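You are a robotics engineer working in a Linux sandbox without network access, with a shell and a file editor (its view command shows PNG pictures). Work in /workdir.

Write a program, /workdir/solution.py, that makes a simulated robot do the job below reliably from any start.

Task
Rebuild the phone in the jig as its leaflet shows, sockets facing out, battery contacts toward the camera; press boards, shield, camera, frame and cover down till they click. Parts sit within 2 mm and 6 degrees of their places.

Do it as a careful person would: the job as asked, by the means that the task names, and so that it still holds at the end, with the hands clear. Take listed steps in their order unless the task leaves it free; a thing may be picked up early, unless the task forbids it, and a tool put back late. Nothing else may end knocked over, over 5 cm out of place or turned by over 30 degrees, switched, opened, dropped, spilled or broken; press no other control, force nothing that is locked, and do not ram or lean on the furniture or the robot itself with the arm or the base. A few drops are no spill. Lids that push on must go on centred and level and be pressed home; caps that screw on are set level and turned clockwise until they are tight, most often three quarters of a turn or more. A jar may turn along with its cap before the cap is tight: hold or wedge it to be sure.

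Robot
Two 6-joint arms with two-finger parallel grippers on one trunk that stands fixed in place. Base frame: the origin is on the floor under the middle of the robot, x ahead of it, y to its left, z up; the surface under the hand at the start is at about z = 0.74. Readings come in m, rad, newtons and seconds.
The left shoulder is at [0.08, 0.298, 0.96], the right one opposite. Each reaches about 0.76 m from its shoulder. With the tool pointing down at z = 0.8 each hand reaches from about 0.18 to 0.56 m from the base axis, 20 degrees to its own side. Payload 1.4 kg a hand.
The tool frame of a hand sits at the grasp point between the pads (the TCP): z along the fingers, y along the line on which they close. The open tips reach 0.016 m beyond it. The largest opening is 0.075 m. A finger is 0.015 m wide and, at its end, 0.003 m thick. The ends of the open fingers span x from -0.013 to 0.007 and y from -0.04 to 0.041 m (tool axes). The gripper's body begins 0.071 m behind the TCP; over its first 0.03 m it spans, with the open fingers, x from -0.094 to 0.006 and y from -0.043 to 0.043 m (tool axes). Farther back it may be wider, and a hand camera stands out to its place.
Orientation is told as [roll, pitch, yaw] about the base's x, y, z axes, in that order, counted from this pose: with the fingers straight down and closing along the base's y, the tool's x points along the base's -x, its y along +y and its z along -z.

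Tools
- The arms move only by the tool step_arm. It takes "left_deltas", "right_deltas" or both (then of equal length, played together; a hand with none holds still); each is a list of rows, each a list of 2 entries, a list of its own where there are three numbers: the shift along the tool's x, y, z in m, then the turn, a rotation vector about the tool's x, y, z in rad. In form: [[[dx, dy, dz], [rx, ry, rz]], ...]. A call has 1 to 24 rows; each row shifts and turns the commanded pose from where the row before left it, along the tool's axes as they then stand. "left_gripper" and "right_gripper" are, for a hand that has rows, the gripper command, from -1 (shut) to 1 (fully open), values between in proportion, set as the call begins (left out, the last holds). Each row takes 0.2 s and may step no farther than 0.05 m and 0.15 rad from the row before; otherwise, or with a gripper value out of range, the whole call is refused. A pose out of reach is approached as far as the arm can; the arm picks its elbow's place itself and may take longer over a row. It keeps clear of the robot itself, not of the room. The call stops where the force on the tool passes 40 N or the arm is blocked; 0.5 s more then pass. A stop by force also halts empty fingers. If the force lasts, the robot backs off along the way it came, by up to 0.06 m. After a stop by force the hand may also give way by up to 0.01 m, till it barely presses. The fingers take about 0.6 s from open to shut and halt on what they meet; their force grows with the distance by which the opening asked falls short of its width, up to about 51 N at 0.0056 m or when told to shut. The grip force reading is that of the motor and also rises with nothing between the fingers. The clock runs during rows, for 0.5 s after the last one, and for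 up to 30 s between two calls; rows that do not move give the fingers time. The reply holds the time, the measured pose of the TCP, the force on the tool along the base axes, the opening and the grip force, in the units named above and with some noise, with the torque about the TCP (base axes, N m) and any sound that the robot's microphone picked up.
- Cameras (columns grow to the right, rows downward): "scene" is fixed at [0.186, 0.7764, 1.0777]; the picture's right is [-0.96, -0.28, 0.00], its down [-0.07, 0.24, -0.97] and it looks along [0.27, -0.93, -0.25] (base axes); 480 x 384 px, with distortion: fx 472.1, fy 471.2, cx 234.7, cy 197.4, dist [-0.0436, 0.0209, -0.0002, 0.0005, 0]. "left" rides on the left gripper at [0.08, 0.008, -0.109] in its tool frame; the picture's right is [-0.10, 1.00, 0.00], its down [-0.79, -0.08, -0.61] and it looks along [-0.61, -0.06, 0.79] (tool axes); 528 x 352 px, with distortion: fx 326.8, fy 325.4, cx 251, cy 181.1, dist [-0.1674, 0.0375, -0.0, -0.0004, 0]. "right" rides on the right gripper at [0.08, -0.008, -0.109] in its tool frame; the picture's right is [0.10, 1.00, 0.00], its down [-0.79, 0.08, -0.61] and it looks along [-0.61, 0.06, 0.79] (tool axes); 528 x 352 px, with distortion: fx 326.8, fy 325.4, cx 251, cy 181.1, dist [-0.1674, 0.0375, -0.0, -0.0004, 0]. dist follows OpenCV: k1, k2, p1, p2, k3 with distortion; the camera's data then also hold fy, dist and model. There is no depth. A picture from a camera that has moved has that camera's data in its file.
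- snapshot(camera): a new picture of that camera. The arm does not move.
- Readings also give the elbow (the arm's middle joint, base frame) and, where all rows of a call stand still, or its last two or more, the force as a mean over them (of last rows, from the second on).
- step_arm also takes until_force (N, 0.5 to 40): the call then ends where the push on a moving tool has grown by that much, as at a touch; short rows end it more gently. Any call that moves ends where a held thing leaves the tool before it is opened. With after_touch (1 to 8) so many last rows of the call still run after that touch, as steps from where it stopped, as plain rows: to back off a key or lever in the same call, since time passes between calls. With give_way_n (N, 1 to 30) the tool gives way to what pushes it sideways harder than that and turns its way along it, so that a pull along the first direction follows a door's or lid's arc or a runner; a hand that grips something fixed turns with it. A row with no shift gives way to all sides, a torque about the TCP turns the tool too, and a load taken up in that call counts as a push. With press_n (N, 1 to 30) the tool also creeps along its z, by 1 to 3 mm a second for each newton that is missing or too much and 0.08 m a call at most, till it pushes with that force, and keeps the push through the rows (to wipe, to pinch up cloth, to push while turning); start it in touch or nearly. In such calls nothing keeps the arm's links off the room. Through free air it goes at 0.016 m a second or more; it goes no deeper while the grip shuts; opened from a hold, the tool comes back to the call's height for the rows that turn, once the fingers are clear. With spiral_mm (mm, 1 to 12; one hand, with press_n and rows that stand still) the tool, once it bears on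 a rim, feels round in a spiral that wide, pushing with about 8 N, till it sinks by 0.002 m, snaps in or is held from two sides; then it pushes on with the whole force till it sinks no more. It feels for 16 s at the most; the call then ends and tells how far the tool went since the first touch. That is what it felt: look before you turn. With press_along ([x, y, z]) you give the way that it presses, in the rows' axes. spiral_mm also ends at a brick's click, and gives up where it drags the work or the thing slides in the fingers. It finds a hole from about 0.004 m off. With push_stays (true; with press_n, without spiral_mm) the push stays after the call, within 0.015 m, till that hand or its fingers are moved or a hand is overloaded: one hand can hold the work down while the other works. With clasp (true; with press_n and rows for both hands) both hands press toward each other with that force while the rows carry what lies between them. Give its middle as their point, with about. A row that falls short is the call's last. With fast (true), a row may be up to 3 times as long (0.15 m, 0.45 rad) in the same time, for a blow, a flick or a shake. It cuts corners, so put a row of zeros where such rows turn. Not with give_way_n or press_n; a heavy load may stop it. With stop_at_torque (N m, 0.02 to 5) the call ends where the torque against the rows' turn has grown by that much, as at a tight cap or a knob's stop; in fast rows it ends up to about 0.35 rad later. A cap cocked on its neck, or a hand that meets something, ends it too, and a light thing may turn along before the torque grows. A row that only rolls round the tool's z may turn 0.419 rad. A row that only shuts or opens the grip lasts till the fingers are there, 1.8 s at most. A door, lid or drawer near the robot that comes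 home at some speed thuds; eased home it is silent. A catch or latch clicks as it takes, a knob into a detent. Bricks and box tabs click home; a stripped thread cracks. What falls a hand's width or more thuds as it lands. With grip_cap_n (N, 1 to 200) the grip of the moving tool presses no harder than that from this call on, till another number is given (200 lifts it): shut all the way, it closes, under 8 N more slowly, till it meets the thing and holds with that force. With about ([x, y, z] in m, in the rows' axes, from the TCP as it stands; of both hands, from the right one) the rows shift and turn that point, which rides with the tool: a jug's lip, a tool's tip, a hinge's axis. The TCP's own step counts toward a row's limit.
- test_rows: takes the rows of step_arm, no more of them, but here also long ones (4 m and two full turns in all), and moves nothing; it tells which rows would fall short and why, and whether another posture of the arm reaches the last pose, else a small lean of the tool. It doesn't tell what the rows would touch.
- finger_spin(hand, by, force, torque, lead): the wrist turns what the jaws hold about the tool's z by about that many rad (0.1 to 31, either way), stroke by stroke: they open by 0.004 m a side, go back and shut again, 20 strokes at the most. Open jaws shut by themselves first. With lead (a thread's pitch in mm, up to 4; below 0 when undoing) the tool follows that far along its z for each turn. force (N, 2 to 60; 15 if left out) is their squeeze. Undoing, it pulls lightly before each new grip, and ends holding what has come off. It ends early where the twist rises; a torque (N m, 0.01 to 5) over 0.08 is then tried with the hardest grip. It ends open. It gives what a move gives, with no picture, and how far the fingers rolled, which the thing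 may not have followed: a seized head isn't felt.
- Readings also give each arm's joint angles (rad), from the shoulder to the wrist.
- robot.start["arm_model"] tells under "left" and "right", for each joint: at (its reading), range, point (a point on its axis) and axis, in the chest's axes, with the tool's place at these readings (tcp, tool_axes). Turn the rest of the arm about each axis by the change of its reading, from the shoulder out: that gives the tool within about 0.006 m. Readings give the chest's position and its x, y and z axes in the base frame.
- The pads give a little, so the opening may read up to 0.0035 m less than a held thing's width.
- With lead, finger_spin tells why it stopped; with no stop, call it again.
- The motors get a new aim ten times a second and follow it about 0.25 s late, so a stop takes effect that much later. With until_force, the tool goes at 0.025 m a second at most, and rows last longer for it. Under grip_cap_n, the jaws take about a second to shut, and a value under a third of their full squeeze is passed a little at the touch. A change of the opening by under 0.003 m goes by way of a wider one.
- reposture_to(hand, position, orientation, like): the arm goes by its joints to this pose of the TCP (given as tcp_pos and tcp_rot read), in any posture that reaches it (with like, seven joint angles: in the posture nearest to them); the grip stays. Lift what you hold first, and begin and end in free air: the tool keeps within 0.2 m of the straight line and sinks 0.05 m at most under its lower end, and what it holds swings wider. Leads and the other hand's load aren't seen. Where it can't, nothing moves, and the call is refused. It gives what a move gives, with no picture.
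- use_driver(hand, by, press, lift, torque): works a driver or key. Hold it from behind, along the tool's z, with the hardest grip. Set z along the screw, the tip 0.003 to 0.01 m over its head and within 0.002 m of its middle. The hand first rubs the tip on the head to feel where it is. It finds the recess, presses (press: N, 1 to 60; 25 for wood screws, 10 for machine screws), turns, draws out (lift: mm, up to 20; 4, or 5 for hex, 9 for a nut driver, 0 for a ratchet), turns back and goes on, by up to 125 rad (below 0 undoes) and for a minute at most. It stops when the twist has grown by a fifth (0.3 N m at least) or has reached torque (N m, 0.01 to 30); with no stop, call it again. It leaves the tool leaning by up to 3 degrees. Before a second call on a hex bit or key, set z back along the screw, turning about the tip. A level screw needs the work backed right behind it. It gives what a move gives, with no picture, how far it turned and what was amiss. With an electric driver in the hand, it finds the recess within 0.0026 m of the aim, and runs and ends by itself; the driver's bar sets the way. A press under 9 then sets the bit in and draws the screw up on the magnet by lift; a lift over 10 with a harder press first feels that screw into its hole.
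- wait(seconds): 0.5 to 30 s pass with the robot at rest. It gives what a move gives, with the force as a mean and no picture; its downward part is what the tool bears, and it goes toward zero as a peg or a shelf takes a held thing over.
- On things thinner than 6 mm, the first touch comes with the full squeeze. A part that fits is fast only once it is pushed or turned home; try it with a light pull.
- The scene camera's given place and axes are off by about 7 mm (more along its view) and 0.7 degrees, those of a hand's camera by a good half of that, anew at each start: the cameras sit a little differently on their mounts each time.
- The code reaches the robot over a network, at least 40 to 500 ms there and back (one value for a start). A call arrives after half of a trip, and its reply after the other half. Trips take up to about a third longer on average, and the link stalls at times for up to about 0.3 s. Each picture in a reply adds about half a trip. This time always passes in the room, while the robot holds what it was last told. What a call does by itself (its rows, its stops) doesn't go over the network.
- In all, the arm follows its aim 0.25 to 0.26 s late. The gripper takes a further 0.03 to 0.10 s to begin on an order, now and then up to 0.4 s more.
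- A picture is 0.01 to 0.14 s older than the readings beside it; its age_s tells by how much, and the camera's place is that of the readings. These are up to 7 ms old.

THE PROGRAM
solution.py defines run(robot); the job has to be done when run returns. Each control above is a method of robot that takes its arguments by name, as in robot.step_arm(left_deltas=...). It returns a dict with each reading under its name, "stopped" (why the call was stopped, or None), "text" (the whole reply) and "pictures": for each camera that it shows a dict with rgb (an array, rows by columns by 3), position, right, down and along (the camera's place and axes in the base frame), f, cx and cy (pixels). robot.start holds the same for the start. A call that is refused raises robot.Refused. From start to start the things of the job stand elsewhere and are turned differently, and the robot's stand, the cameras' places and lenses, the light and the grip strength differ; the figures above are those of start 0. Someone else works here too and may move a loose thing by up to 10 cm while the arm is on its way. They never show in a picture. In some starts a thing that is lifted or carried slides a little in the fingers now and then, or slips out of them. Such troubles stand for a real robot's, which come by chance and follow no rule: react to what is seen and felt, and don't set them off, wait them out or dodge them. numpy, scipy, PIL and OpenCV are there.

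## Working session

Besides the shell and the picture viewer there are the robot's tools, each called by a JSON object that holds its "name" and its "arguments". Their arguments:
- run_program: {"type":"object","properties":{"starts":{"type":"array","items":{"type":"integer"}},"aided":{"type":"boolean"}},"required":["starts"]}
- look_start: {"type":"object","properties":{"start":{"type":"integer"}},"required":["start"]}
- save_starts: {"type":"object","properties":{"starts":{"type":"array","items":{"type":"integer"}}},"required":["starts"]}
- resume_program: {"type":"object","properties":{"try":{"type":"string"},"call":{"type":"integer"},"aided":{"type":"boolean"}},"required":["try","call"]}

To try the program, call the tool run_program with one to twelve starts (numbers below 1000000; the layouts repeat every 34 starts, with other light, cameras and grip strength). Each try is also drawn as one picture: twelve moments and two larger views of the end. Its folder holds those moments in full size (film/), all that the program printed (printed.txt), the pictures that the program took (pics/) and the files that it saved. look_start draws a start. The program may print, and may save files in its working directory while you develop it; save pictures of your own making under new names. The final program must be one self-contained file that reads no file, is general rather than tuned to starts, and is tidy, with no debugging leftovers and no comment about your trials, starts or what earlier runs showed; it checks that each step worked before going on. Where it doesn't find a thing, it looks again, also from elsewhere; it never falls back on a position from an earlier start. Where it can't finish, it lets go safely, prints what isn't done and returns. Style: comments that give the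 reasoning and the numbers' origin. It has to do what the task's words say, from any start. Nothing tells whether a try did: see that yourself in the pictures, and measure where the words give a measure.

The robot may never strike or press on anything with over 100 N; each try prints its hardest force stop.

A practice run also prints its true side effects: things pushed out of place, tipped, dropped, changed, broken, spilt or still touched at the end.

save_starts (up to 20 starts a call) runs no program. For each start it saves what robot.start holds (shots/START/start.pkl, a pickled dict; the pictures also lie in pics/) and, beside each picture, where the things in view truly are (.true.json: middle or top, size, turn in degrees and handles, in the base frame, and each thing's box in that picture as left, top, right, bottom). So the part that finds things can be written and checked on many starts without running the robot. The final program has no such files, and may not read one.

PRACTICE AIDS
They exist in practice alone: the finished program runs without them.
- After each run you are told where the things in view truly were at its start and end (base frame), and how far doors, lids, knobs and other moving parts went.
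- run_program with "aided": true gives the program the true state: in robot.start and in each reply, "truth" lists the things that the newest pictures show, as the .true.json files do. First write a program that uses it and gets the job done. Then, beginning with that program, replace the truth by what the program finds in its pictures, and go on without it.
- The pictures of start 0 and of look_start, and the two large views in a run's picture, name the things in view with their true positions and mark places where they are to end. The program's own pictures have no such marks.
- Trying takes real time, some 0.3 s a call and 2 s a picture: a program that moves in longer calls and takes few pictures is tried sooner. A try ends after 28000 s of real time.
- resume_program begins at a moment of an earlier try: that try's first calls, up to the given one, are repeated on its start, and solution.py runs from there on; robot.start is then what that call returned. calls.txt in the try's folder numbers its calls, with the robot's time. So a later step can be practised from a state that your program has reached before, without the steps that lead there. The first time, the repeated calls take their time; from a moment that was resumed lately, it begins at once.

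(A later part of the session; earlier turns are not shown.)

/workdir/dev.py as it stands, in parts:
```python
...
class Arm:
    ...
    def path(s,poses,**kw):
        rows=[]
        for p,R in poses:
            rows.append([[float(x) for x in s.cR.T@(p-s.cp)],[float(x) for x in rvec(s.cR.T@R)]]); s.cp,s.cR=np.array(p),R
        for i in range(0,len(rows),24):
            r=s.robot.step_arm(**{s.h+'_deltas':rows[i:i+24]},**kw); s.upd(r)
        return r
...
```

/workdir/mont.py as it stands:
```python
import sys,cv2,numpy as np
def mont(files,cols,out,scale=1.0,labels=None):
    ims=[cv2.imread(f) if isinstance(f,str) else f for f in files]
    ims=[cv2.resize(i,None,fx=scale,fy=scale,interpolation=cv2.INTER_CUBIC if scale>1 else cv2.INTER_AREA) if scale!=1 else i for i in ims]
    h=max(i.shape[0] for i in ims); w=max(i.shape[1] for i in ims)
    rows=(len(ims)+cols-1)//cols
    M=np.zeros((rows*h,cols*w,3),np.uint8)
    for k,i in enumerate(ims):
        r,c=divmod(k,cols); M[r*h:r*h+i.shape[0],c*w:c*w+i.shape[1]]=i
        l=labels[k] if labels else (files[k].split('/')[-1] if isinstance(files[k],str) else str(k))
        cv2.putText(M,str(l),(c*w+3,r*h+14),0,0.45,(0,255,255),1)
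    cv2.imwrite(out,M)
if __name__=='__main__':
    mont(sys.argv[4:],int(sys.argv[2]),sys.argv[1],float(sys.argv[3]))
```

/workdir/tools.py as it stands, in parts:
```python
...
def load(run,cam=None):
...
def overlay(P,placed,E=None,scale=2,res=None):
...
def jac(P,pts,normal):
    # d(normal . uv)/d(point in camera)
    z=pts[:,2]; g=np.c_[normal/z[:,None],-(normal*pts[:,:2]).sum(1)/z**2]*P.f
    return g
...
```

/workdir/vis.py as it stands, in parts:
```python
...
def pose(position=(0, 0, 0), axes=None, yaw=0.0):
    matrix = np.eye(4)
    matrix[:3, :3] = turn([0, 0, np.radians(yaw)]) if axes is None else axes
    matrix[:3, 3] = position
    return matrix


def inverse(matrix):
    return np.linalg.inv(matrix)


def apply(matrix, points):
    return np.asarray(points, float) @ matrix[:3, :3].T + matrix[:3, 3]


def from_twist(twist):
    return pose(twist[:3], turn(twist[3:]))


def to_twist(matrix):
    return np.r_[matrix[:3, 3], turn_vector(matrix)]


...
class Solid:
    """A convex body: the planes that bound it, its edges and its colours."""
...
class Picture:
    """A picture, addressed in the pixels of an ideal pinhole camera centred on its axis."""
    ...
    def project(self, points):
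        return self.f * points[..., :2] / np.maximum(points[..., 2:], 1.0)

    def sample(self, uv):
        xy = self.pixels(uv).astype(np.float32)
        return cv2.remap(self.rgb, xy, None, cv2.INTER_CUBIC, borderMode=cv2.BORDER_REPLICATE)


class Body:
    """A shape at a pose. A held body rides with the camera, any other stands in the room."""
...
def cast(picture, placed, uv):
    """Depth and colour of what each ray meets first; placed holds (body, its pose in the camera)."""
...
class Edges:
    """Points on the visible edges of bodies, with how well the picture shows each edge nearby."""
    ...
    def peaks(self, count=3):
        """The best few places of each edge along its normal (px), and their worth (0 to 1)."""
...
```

View /workdir/v/a.png

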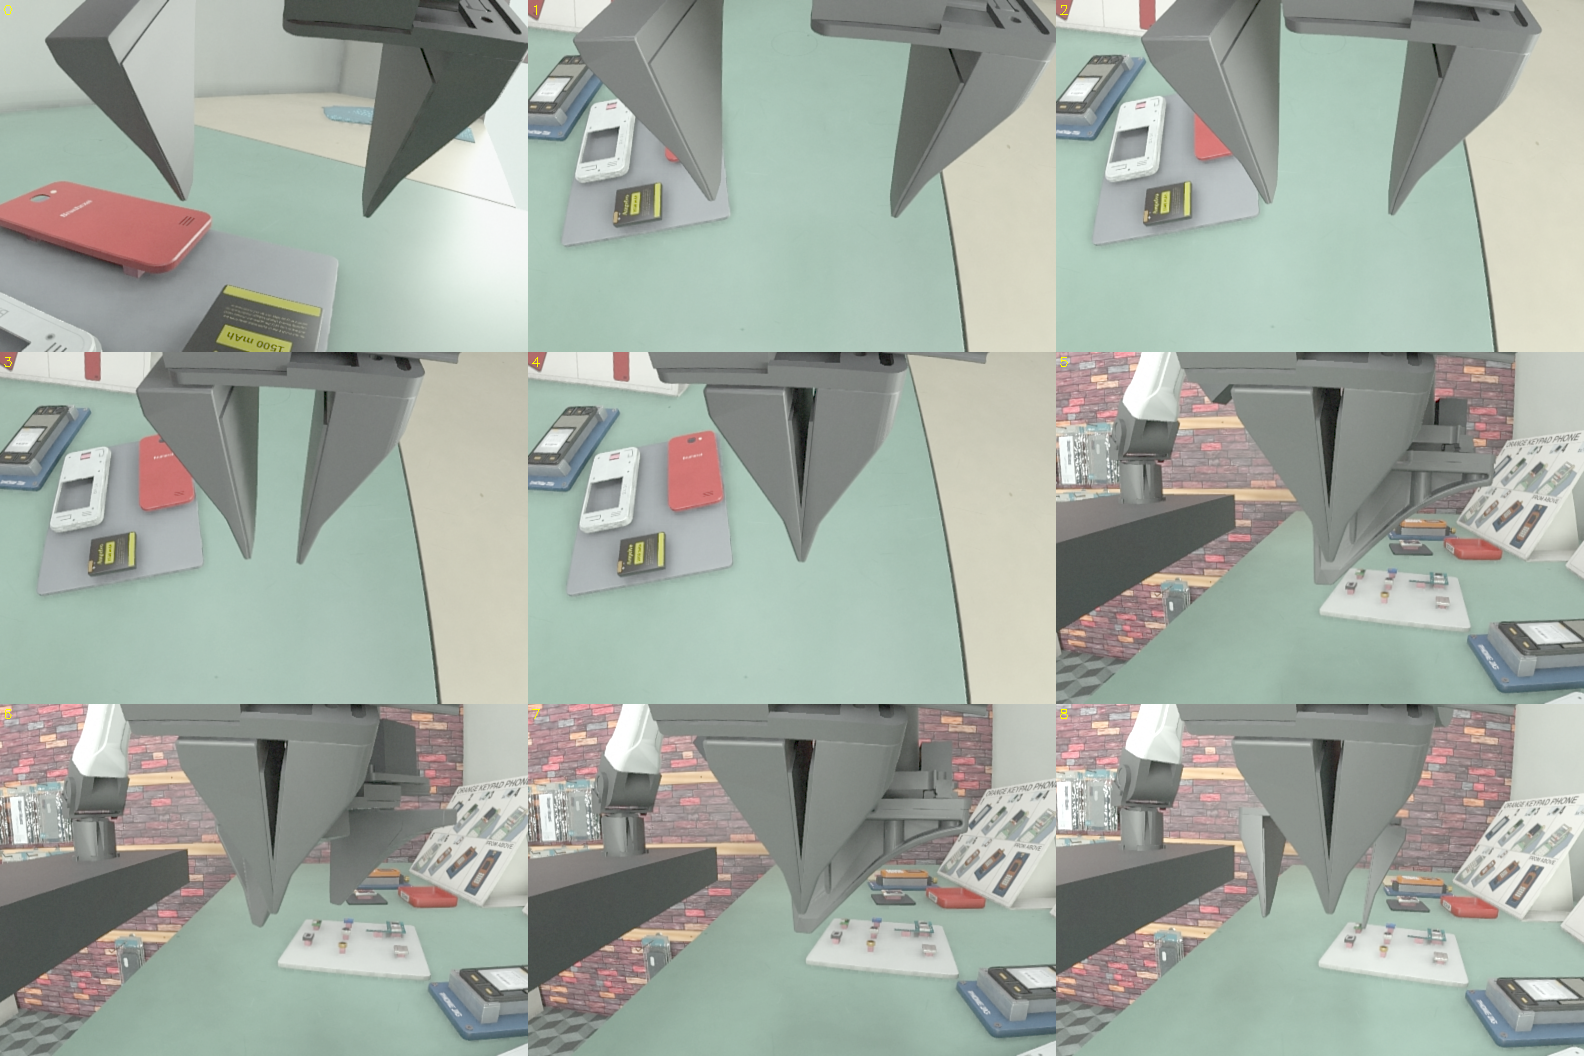

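```bash
cd /workdir; cat > t8.py <<'E'
from tools import *
Ps=load('007_start30')
def g(P,gam=0.5): return cv2.rotate((255*(np.clip(P.rgb,0,255)/255)**gam).astype(np.uint8)[...,::-1],cv2.ROTATE_180)
def crop(P,x,y,w=100,h=110): return cv2.resize(g(P)[y:y+h,x:x+w],None,fx=4,fy=4,interpolation=cv2.INTER_CUBIC)
mont([crop(Ps[25],120,110),crop(Ps[25],340,120),crop(Ps[27],220,110),crop(Ps[28],220,110),crop(Ps[29],245,135),crop(Ps[31],245,135),crop(Ps[30],180,120),crop(Ps[32],160,110)],4,'v/a.png',1.0)
for i in [25,29,30,31,32]:
    r=Ps[i].reading; print(i,[r[k] for k in ['left_tcp_pos','left_tcp_rot','left_finger_gap','right_tcp_pos','right_tcp_rot']])
E
python t8.py
```

```text
25 [[0.1964, 0.4523, 0.9485], [-0.002, 0.014, 0.004], 0.075, [0.3525, -0.2482, 0.9146], [-0.011, -0.009, -0.003]]
29 [[0.3561, 0.0814, 0.852], [-0.01, 0.009, -0.005], 0.075, [0.362, -0.0188, 0.8953], [0.003, -0.779, 1.55]]
30 [[0.3629, 0.0911, 0.8515], [0.021, -0.016, -0.918], 0.0748, [0.3529, -0.019, 0.8928], [0.049, -0.773, 1.533]]
31 [[0.3552, 0.0876, 0.8484], [0.005, -0.003, -0.189], 0.075, [0.3508, -0.0198, 0.8885], [0.032, -0.782, 1.545]]
32 [[0.3433, 0.0865, 0.8466], [0.026, -0.009, 1.487], 0.075, [0.3541, -0.0216, 0.8932], [-0.041, -0.792, 1.569]]
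```

View /workdir/v/a.png

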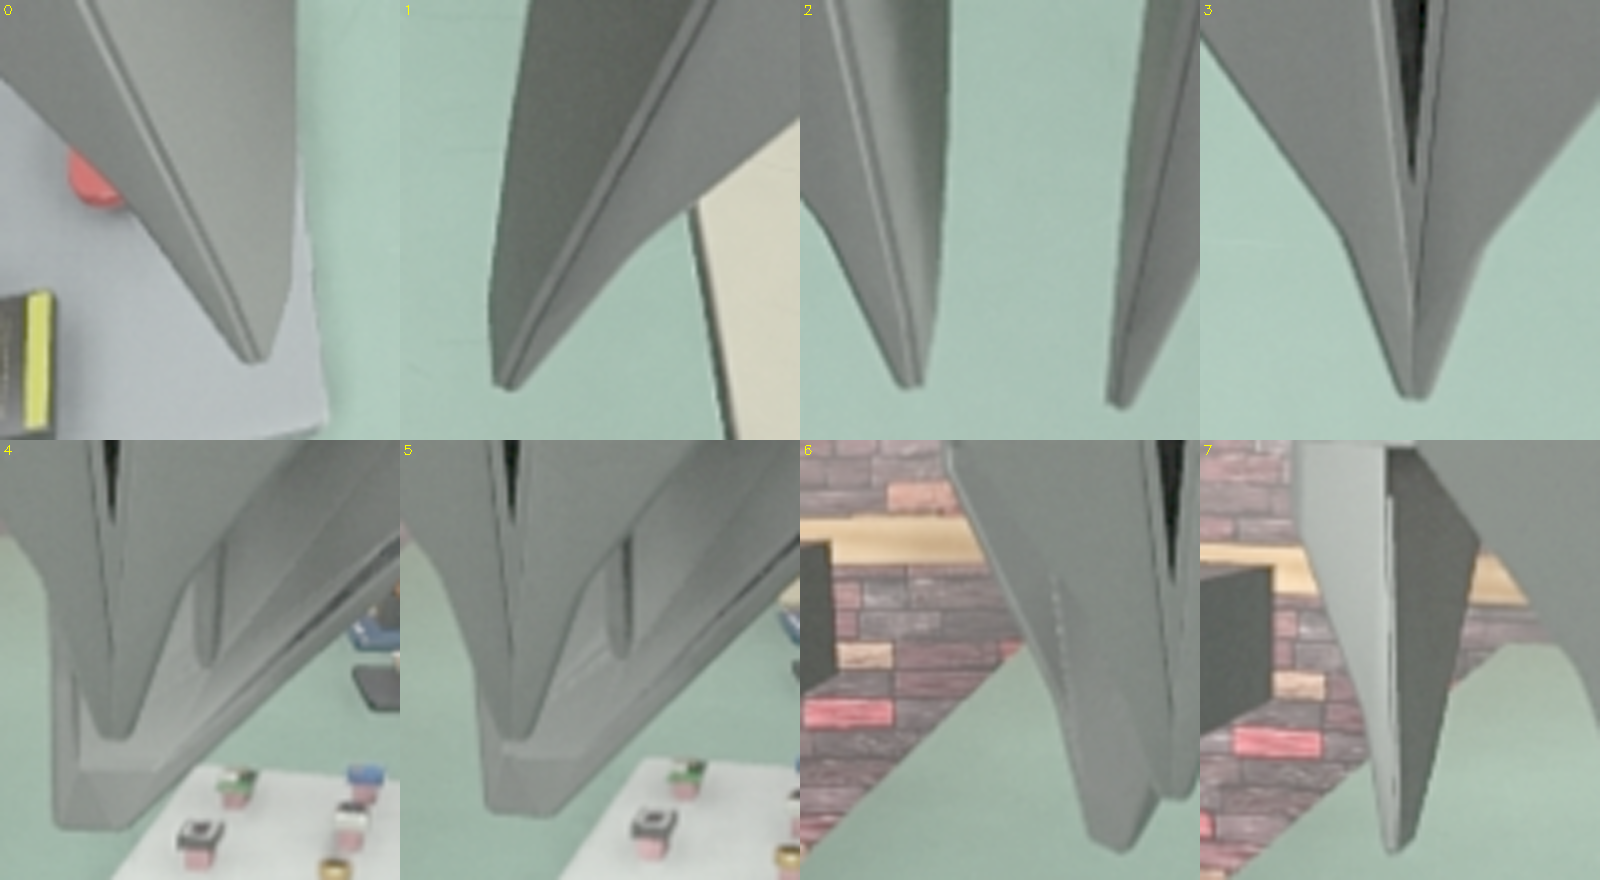

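```bash
cd /workdir; cat > ba.py <<'E'
"""multi-view calibration of parametric models"""
from tools import *
import os, functools
import vis
class Par:
    def __init__(s,file):
        s.file=file; s.v=json.load(open(file)) if os.path.exists(file) else {}; s.init={}; s.sig={}; s.used=None
    def __call__(s,name,val,sig=1.0):
        s.init[name]=val; s.sig[name]=sig
        if sig==0: s.v[name]=val; return val
        if s.used is not None: s.used.add(name)
        return s.v.setdefault(name,val)
    def save(s): json.dump(s.v,open(s.file,'w'),indent=0)
    def show(s,pre=''): print(' '.join(f'{k}={v:.2f}' for k,v in s.v.items() if k.startswith(pre) and k in s.init and s.sig[k]))
class View:
    """groups: list of [T_cam_group, sig6 or None, [(model, offset or callable)], traced]"""
    def __init__(s,P,groups): s.P=P; s.groups=groups; s.T0=[g[0].copy() for g in groups]
    def placed(s,B):
        pl=[];gi=[];tr=[]
        for k,g in enumerate(s.groups):
            for n,off in g[2]:
                if g[3]: tr.append(len(pl))
                pl.append((B[n],g[0]@off)); gi.append(k)
        return pl,gi,tr
def bodies(models,par,names):
    return {n:Body(n,models[n](par)) for n in names}
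def bundle(views,models,par,reaches=(4,3,3),free=True,quiet=False,scale=0.7):
    names=sorted({n for v in views for g in v.groups for n,_ in g[2]})
    for R in reaches:
        B={};D={}; allp=[]
        for n in names:
            par.used=set(); B[n]=Body(n,models[n](par)); used=sorted(par.used); par.used=None; D[n]={}
            if free:
              for k in used:
                if callable(free) and not free(k): continue
                par.v[k]+=0.01; e=np.concatenate([s.edges for s in models[n](par)]); par.v[k]-=0.01
                if e.shape!=B[n].edges.shape: continue
                D[n][k]=(e-B[n].edges)/0.01
                if k not in allp: allp.append(k)
        npar=len(allp); idx={k:i for i,k in enumerate(allp)}
        data=[]
        for v in views:
            pl,gi,tr=v.placed(B); E=Edges(v.P,pl,tr,R,spacing=3.0)
            if len(E.uv)<5: data.append(None); continue
            pk,w=E.peaks(); w=w*E.weight[:,None]
            g=jac(v.P,E.points,E.normal); Jp=np.zeros((len(g),npar)); Jv=np.zeros((len(g),6*len(v.groups)))
            for b in tr:
                m=E.body==b; body,at=pl[b]; gl=g[m]@at[:3,:3]; a=E.along[m,None]
                for k,d in D[body.name].items():
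                    Jp[m,idx[k]]=((d[E.edge[m],0]*(1-a)+d[E.edge[m],1]*a)*gl).sum(1)
                T=v.groups[gi[b]][0]; loc=apply(inverse(T),E.points[m]); gl=g[m]@T[:3,:3]
                Jv[m,6*gi[b]:6*gi[b]+6]=np.c_[gl,np.cross(loc,gl)]
            W=np.concatenate([1/np.array(gr[1] if gr[1] is not None else [1e-4]*6)**2 for gr in v.groups])
            e=np.concatenate([to_twist(inverse(T0)@gr[0]) for T0,gr in zip(v.T0,v.groups)])
            data.append([pk,w,Jp,Jv,W,e,np.zeros(len(W)),E.weight.sum()])
        xp=np.zeros(npar); Wp=np.array([1/par.sig[k]**2 for k in allp]); ep=np.array([par.v[k]-par.init[k] for k in allp])
        for s in np.linspace(R*0.6,scale,6):
            H=np.diag(Wp); b=-Wp*ep; keep=[]
            for d in data:
                if d is None: keep.append(None); continue
                pk,w,Jp,Jv,W,e,xv,tot=d
                r=pk-(Jp@xp+Jv@xv)[:,None]; ww=w/(1+(r/s)**2)**2; k=ww.argmax(1); I=np.arange(len(k)); y=pk[I,k]; ww=ww[I,k]
                q=ww.sum()/tot; rms=np.sqrt((ww*r[I,k]**2).sum()/max(ww.sum(),1e-9)); ww=ww/s**2
                A=Jv.T@(Jv*ww[:,None])+np.diag(W); C=Jp.T@(Jv*ww[:,None]); bv=Jv.T@(ww*y)-W*e; Ai=np.linalg.inv(A)
                H=H+Jp.T@(Jp*ww[:,None])-C@Ai@C.T; b=b+Jp.T@(ww*y)-C@Ai@bv; keep.append((Ai,C,bv,q,rms))
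            if npar: xp=np.linalg.solve(H,b)
            for d,k in zip(data,keep):
                if d is not None: d[6]=k[0]@(k[2]-k[1].T@xp)
        for k,i in idx.items(): par.v[k]+=xp[i]
        for v,d,k in zip(views,data,keep):
            v.q=0 if d is None else k[3]; v.rms=0 if d is None else k[4]
            if d is None: continue
            for j,g in enumerate(v.groups): g[0]=g[0]@from_twist(d[6][6*j:6*j+6])
        if not quiet: print('R',R,'q %.3f rms %.3f'%(np.mean([v.q for v in views]),np.mean([v.rms for v in views])))
    if npar: par.sd=dict(zip(allp,np.sqrt(np.diag(np.linalg.inv(H)))))
    return bodies(models,par,names)
def gam(im,g=0.6): return (255*(np.clip(im,0,255)/255)**g).astype(np.uint8)[...,::-1].copy()
def zoom(P,placed,centre,half,scale,traced=None,mode='pdr',g=0.6):
    """crop round a camera-frame point: picture, dots, render (rotated 180)"""
    c=P.project(np.array(centre,float)); hx,hy=half
    X,Y=np.meshgrid(np.arange(hx,-hx,-1/scale),np.arange(hy,-hy,-1/scale)); uv=np.stack([X,Y],-1)+c
    im=gam(P.sample(uv),g); out=[]
    if 'p' in mode: out.append(im.copy())
    if 'd' in mode:
        E=Edges(P,placed,range(len(placed)) if traced is None else traced,3,spacing=2.0); d=im.copy()
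        if len(E.uv):
            pl,w=E.peaks()
            for u,p,ww in zip(E.uv,pl,w):
                k=np.argmax(ww*np.exp(-p**2/2)); good=ww[k]>0.2 and abs(p[k])<0.7
                a=(np.array(half)-(u-c))*scale
                cv2.circle(d,tuple((a*16).astype(int)),18,(0,255,0) if good else (0,0,255),-1,cv2.LINE_AA,4)
        out.append(d)
    if 'r' in mode: out.append(gam(cv2.GaussianBlur(cast(P,placed,uv)[1].astype(np.float32),(0,0),0.5*scale),g))
    return np.hstack(out)
def tool_in_cam(P):
    from dev import rpy
    r=P.reading; return inverse(P.pose)@pose(1000*np.array(r[P.cam+'_tcp_pos']),rpy(r[P.cam+'_tcp_rot']))
E
cat > m_finger.py <<'E'
from ba import *
FC=(52,54,53)
def finger(p,s):
    secs=[(p('f.z0',16,0),p('f.b0',-3,3),p('f.f0',6,0),0,p('f.t0',1.8)),
          (p('f.z1',-4,5),p('f.b1',-24,8),p('f.f1',6.5,.3),p('f.i1',0,.3),p('f.t1',7,3)),
          (p('f.z2',-58,5),p('f.b2',-80,15),p('f.f2',6.5,.3),p('f.i2',3,3),p('f.t2',25,8))]
    out=[]
    Q=[[(b,s*i,z),(f,s*i,z),(f,s*(i+t),z),(b,s*(i+min(t,2)),z)] for z,b,f,i,t in secs]
    for a,b in zip(Q,Q[1:]): out.append(Solid(b,a,FC,FC))
    return out
MF={'fp':lambda p:finger(p,1),'fm':lambda p:finger(p,-1)}
def fgroup(P,T=None,traced=True,sig=(4,4,4,.007,.007,.007)):
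    g=P.reading[P.cam+'_finger_gap']*500
    return [tool_in_cam(P) if T is None else T,sig,[('fp',pose([0,g,0])),('fm',pose([0,-g,0]))],traced]
E
cat > t9.py <<'E'
from m_finger import *
Ps=load('007_start30')[25:29]
par=Par('par.json')
V=[View(P,[fgroup(P)]) for P in Ps]
print(np.round(inverse(V[0].groups[0][0]),3))
B=bodies(MF,par,MF)
mont([overlay(v.P,v.placed(B)[0],scale=1.5) for v in V],2,'v/a.png')
E
python t9.py
```

```text
[[ 9.70000e-02 -7.87000e-01 -6.10000e-01  8.00940e+01]
 [ 9.95000e-01  7.60000e-02  6.10000e-02 -7.95200e+00]
 [-2.00000e-03 -6.13000e-01  7.90000e-01 -1.09844e+02]
 [ 0.00000e+00  0.00000e+00  0.00000e+00  1.00000e+00]]
```

View /workdir/v/a.png

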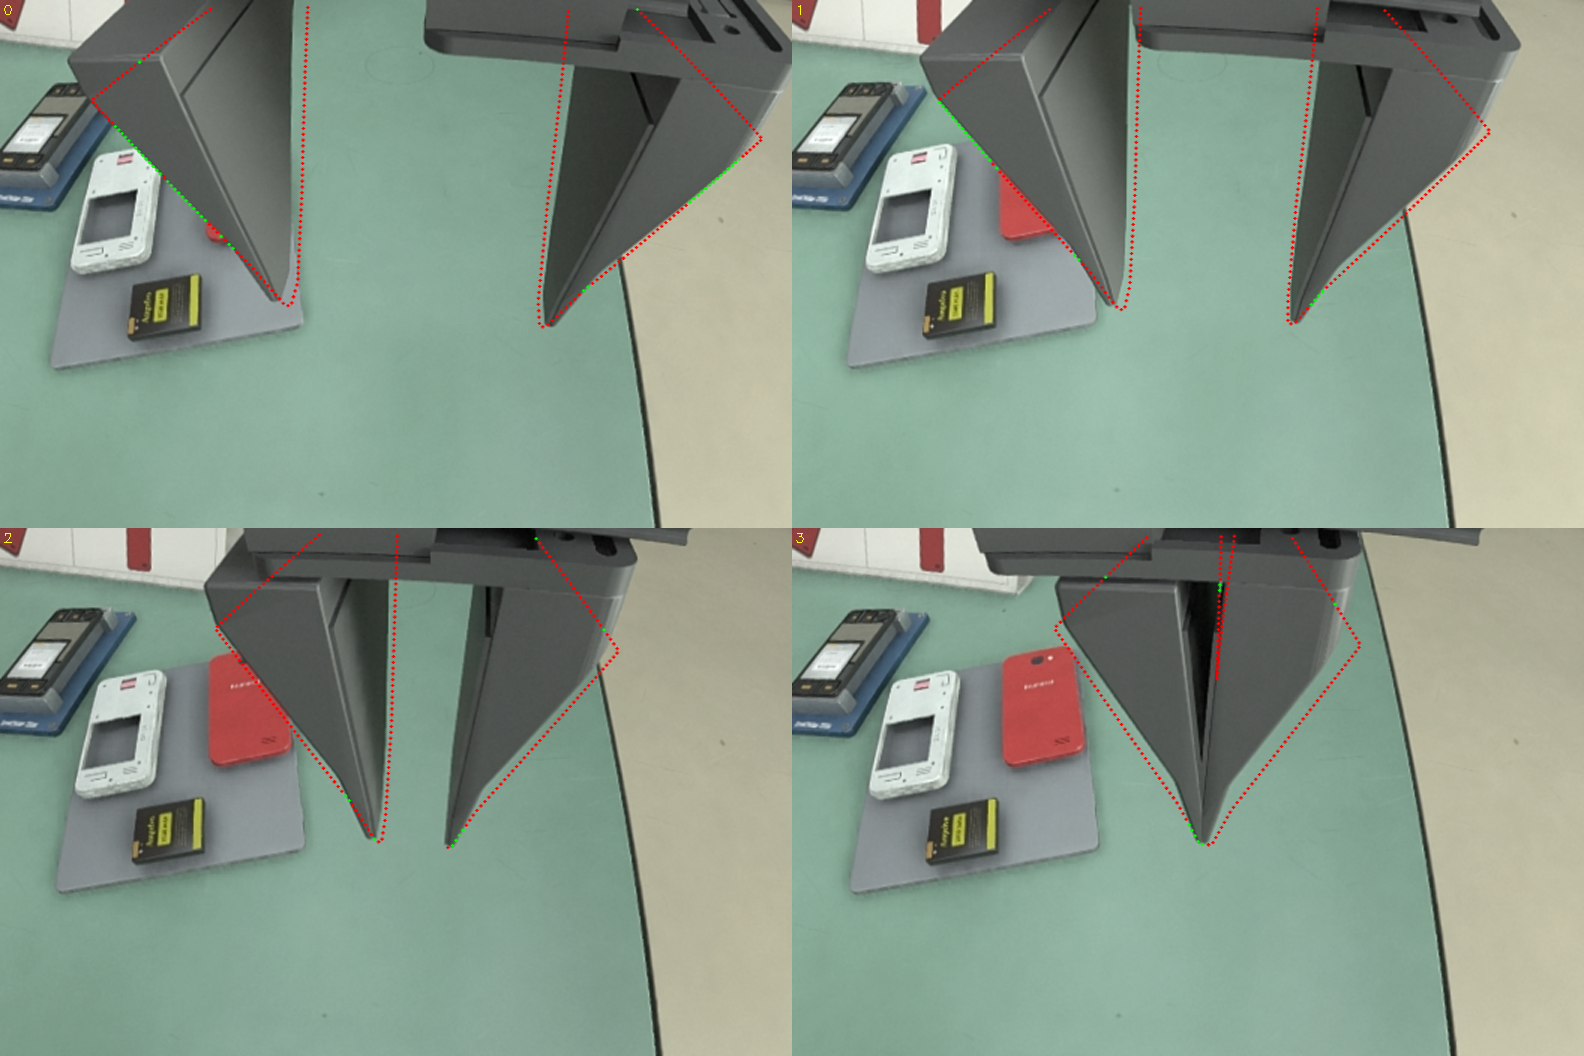

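```bash
cd /workdir; cat > m_finger.py <<'E'
from ba import *
FC=(52,54,53)
def finger(p,s,gap,tw=None):
    secs=[(p('f.z0',16,0),p('f.b0',-3,1),p('f.f0',6.5,0),p('f.i0',0,0),p('f.t0',1.8)),
          (p('f.z1',2,5),p('f.b1',-14,8),p('f.f1',6.5,0),p('f.i1',0,.3),p('f.t1',5,3)),
          (p('f.z2',-45,0),p('f.b2',-60,15),p('f.f2',6.5,0),p('f.i2',3,3),p('f.t2',19,8))]
    out=[]; h=gap/2*p('f.k',1,0.1)+p('f.o',0,0.3)
    Q=[np.array([(b,s*(h+i),z),(f,s*(h+i),z),(f,s*(h+i+t),z),(b,s*(h+i+1.0),z)]) for z,b,f,i,t in secs]
    if tw:
        T=from_twist(np.array([p(f'{tw}.{k}',0,4) for k in 'xyz']+[p(f'{tw}.r{k}',0,.7)/100 for k in 'xyz'])); Q=[apply(T,q) for q in Q]
    for a,b in zip(Q,Q[1:]): out.append(Solid(b,a,FC,FC))
    out[-1].edges=out[-1].edges[[0,1,2,3,8,9,10,11]]
    return out
def start_views():
    out=[]
    for k in range(34):
        st=pickle.load(open(f'shots/{k}/start.pkl','rb'))
        for h in('left','right'):
            P=Picture(st['pictures'][h]); P.cam=h; P.reading=st; P.run=k; out.append(P)
    return out
E
cat > t9.py <<'E'
from m_finger import *
par=Par('par.json'); MF={}; V=[]
for run in ['007_start30','007_start28']:
    Ps=load(run); k=[i for i,P in enumerate(Ps) if P.reading['right_finger_gap']<0.07][0]
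    for j,P in enumerate(Ps[k-1:k+3]):
        g=P.reading['right_finger_gap']*1000; n=f'{run}{j}'
        MF[n]=lambda p,g=g,run=run: finger(p,1,g,run[-2:])+finger(p,-1,g,run[-2:])
        V.append(View(P,[[tool_in_cam(P),None,[(n,np.eye(4))],True]]))
MF['open']=lambda p: finger(p,1,75)+finger(p,-1,75)
bundle(V,MF,par,(12,10,8,6,4,3)); par.show()
S=[View(P,[[tool_in_cam(P),(4,4,4,.007,.007,.007),[('open',np.eye(4))],True]]) for P in start_views()]
bundle(S,MF,par,(16,12,8,4),free=False)
print(np.round([v.q for v in S],2))
S=[v for v in S if v.q>0.6]
B=bundle(V+S,MF,par,(4,3,3,3)); par.show()
tw=np.array([to_twist(inverse(v.T0[0])@v.groups[0][0]) for v in S]); print(tw.mean(0),tw.std(0))
par.save()
mont([overlay(v.P,v.placed(B)[0],scale=1.5)[:360,100:] for v in V[:4]+S[:2]],2,'v/a.png')
E
rm -f par.json; python t9.py
```

```text
R 12 q 0.367 rms 0.399
R 10 q 0.393 rms 0.419
R 8 q 0.411 rms 0.414
R 6 q 0.421 rms 0.421
R 4 q 0.430 rms 0.425
R 3 q 0.443 rms 0.436
f.b0=-5.90 f.t0=2.80 f.z1=-10.39 f.b1=-29.43 f.i1=0.79 f.t1=6.52 f.b2=-63.59 f.i2=3.69 f.t2=17.88 f.k=1.02 f.o=-0.18 28.x=1.37 28.y=-1.11 28.z=-0.86 28.rx=0.56 28.ry=0.23 28.rz=-0.52 30.x=2.70 30.y=0.41 30.z=-6.40 30.rx=-0.55 30.ry=-0.40 30.rz=0.27
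R 16 q 0.621 rms 0.228
R 12 q 0.684 rms 0.207
R 8 q 0.693 rms 0.199
R 4 q 0.699 rms 0.193
[0.72 0.8  0.68 0.67 0.51 0.67 0.63 0.77 0.62 0.75 0.69 0.83 0.76 0.71
 0.75 0.6  0.77 0.74 0.74 0.76 0.72 0.8  0.66 0.71 0.75 0.71 0.57 0.68
 0.7  0.78 0.75 0.78 0.65 0.77 0.75 0.72 0.72 0.67 0.67 0.84 0.67 0.73
 0.61 0.31 0.58 0.66 0.71 0.8  0.71 0.67 0.72 0.76 0.61 0.73 0.61 0.7
 0.64 0.65 0.69 0.78 0.66 0.76 0.67 0.73 0.64 0.76 0.67 0.71]
R 4 q 0.699 rms 0.204
R 3 q 0.702 rms 0.198
R 3 q 0.703 rms 0.197
R 3 q 0.703 rms 0.197
f.b0=-5.85 f.t0=2.80 f.z1=-10.80 f.b1=-28.51 f.i1=0.66 f.t1=6.89 f.b2=-62.10 f.i2=3.56 f.t2=18.32 f.k=1.01 f.o=-0.08 28.x=1.69 28.y=-1.14 28.z=-1.53 28.rx=0.63 28.ry=0.56 28.rz=-0.40 30.x=3.04 30.y=0.42 30.z=-6.96 30.rx=-0.34 30.ry=-0.07 30.rz=0.57
[-1.00033372e+00  1.37565042e-01 -8.41743789e-01  3.06014535e-03
  2.21751760e-04  1.29392498e-03] [3.34414594e+00 2.43499950e+00 4.45769589e+00 3.97017904e-03
 3.77512953e-03 3.60396794e-03]
```

View /workdir/v/a.png

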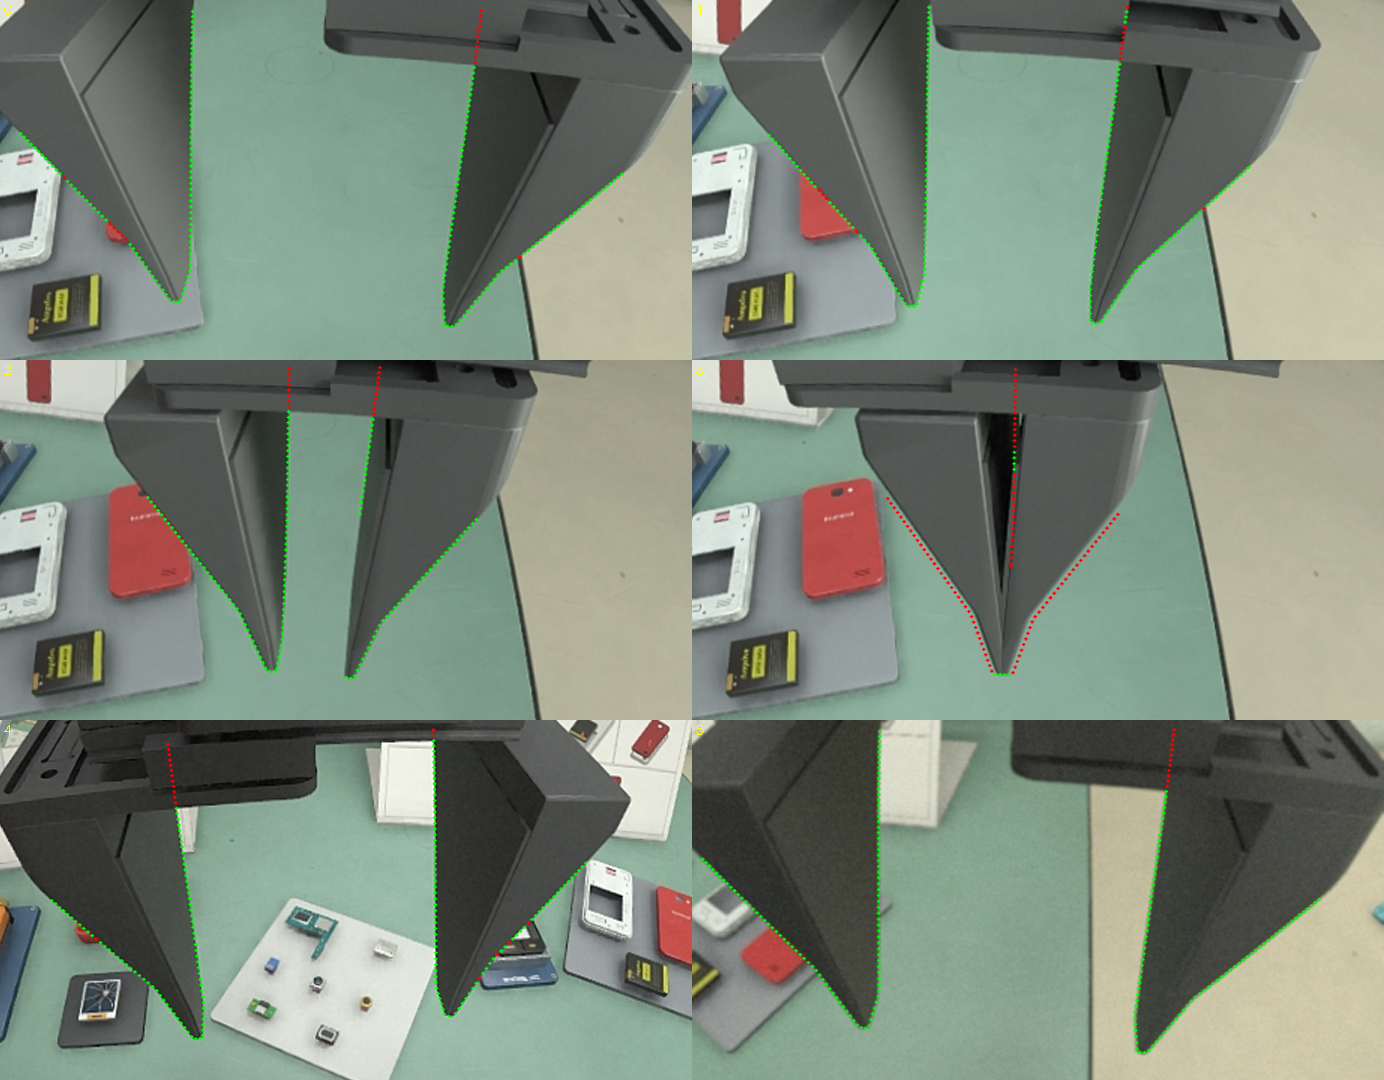

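```bash
cd /workdir; sed -i "s/p('f.k',1,0.1)+p('f.o',0,0.3)/1/; s/Ps\[k-1:k+3\]/Ps[k-1:k+2]/" m_finger.py t9.py; sed -i "s/Ps\[k-1:k+3\]/Ps[k-1:k+2]/" t9.py; python t9.py | tail -3
cat > t10.py <<'E'
from ba import *
J=pickle.load(open('jigviews.pkl','rb'))
def g(P,x,y,w,h,s): return cv2.resize(cv2.rotate(gam(P.rgb,0.5),cv2.ROTATE_180)[y:y+h,x:x+w],None,fx=s,fy=s,interpolation=cv2.INTER_CUBIC)
mont([g(J[0][0],200,225,260,125,3),g(J[3][0],255,215,260,137,3),g(J[7][0],25,170,260,160,3),g(J[7][0],200,180,220,170,3),g(J[9][0],60,220,260,130,3),g(J[4][0],210,160,260,190,2.6)],2,'v/a.png')
E
python t10.py
```

```text
[-2.01130461e-01  1.34964971e-01 -2.06109045e+00  3.01952998e-03
 -1.01957659e-04  1.40339188e-03] [3.39861058e+00 2.39642265e+00 4.44112525e+00 3.99601659e-03
 3.78185063e-03 3.67379550e-03]
```

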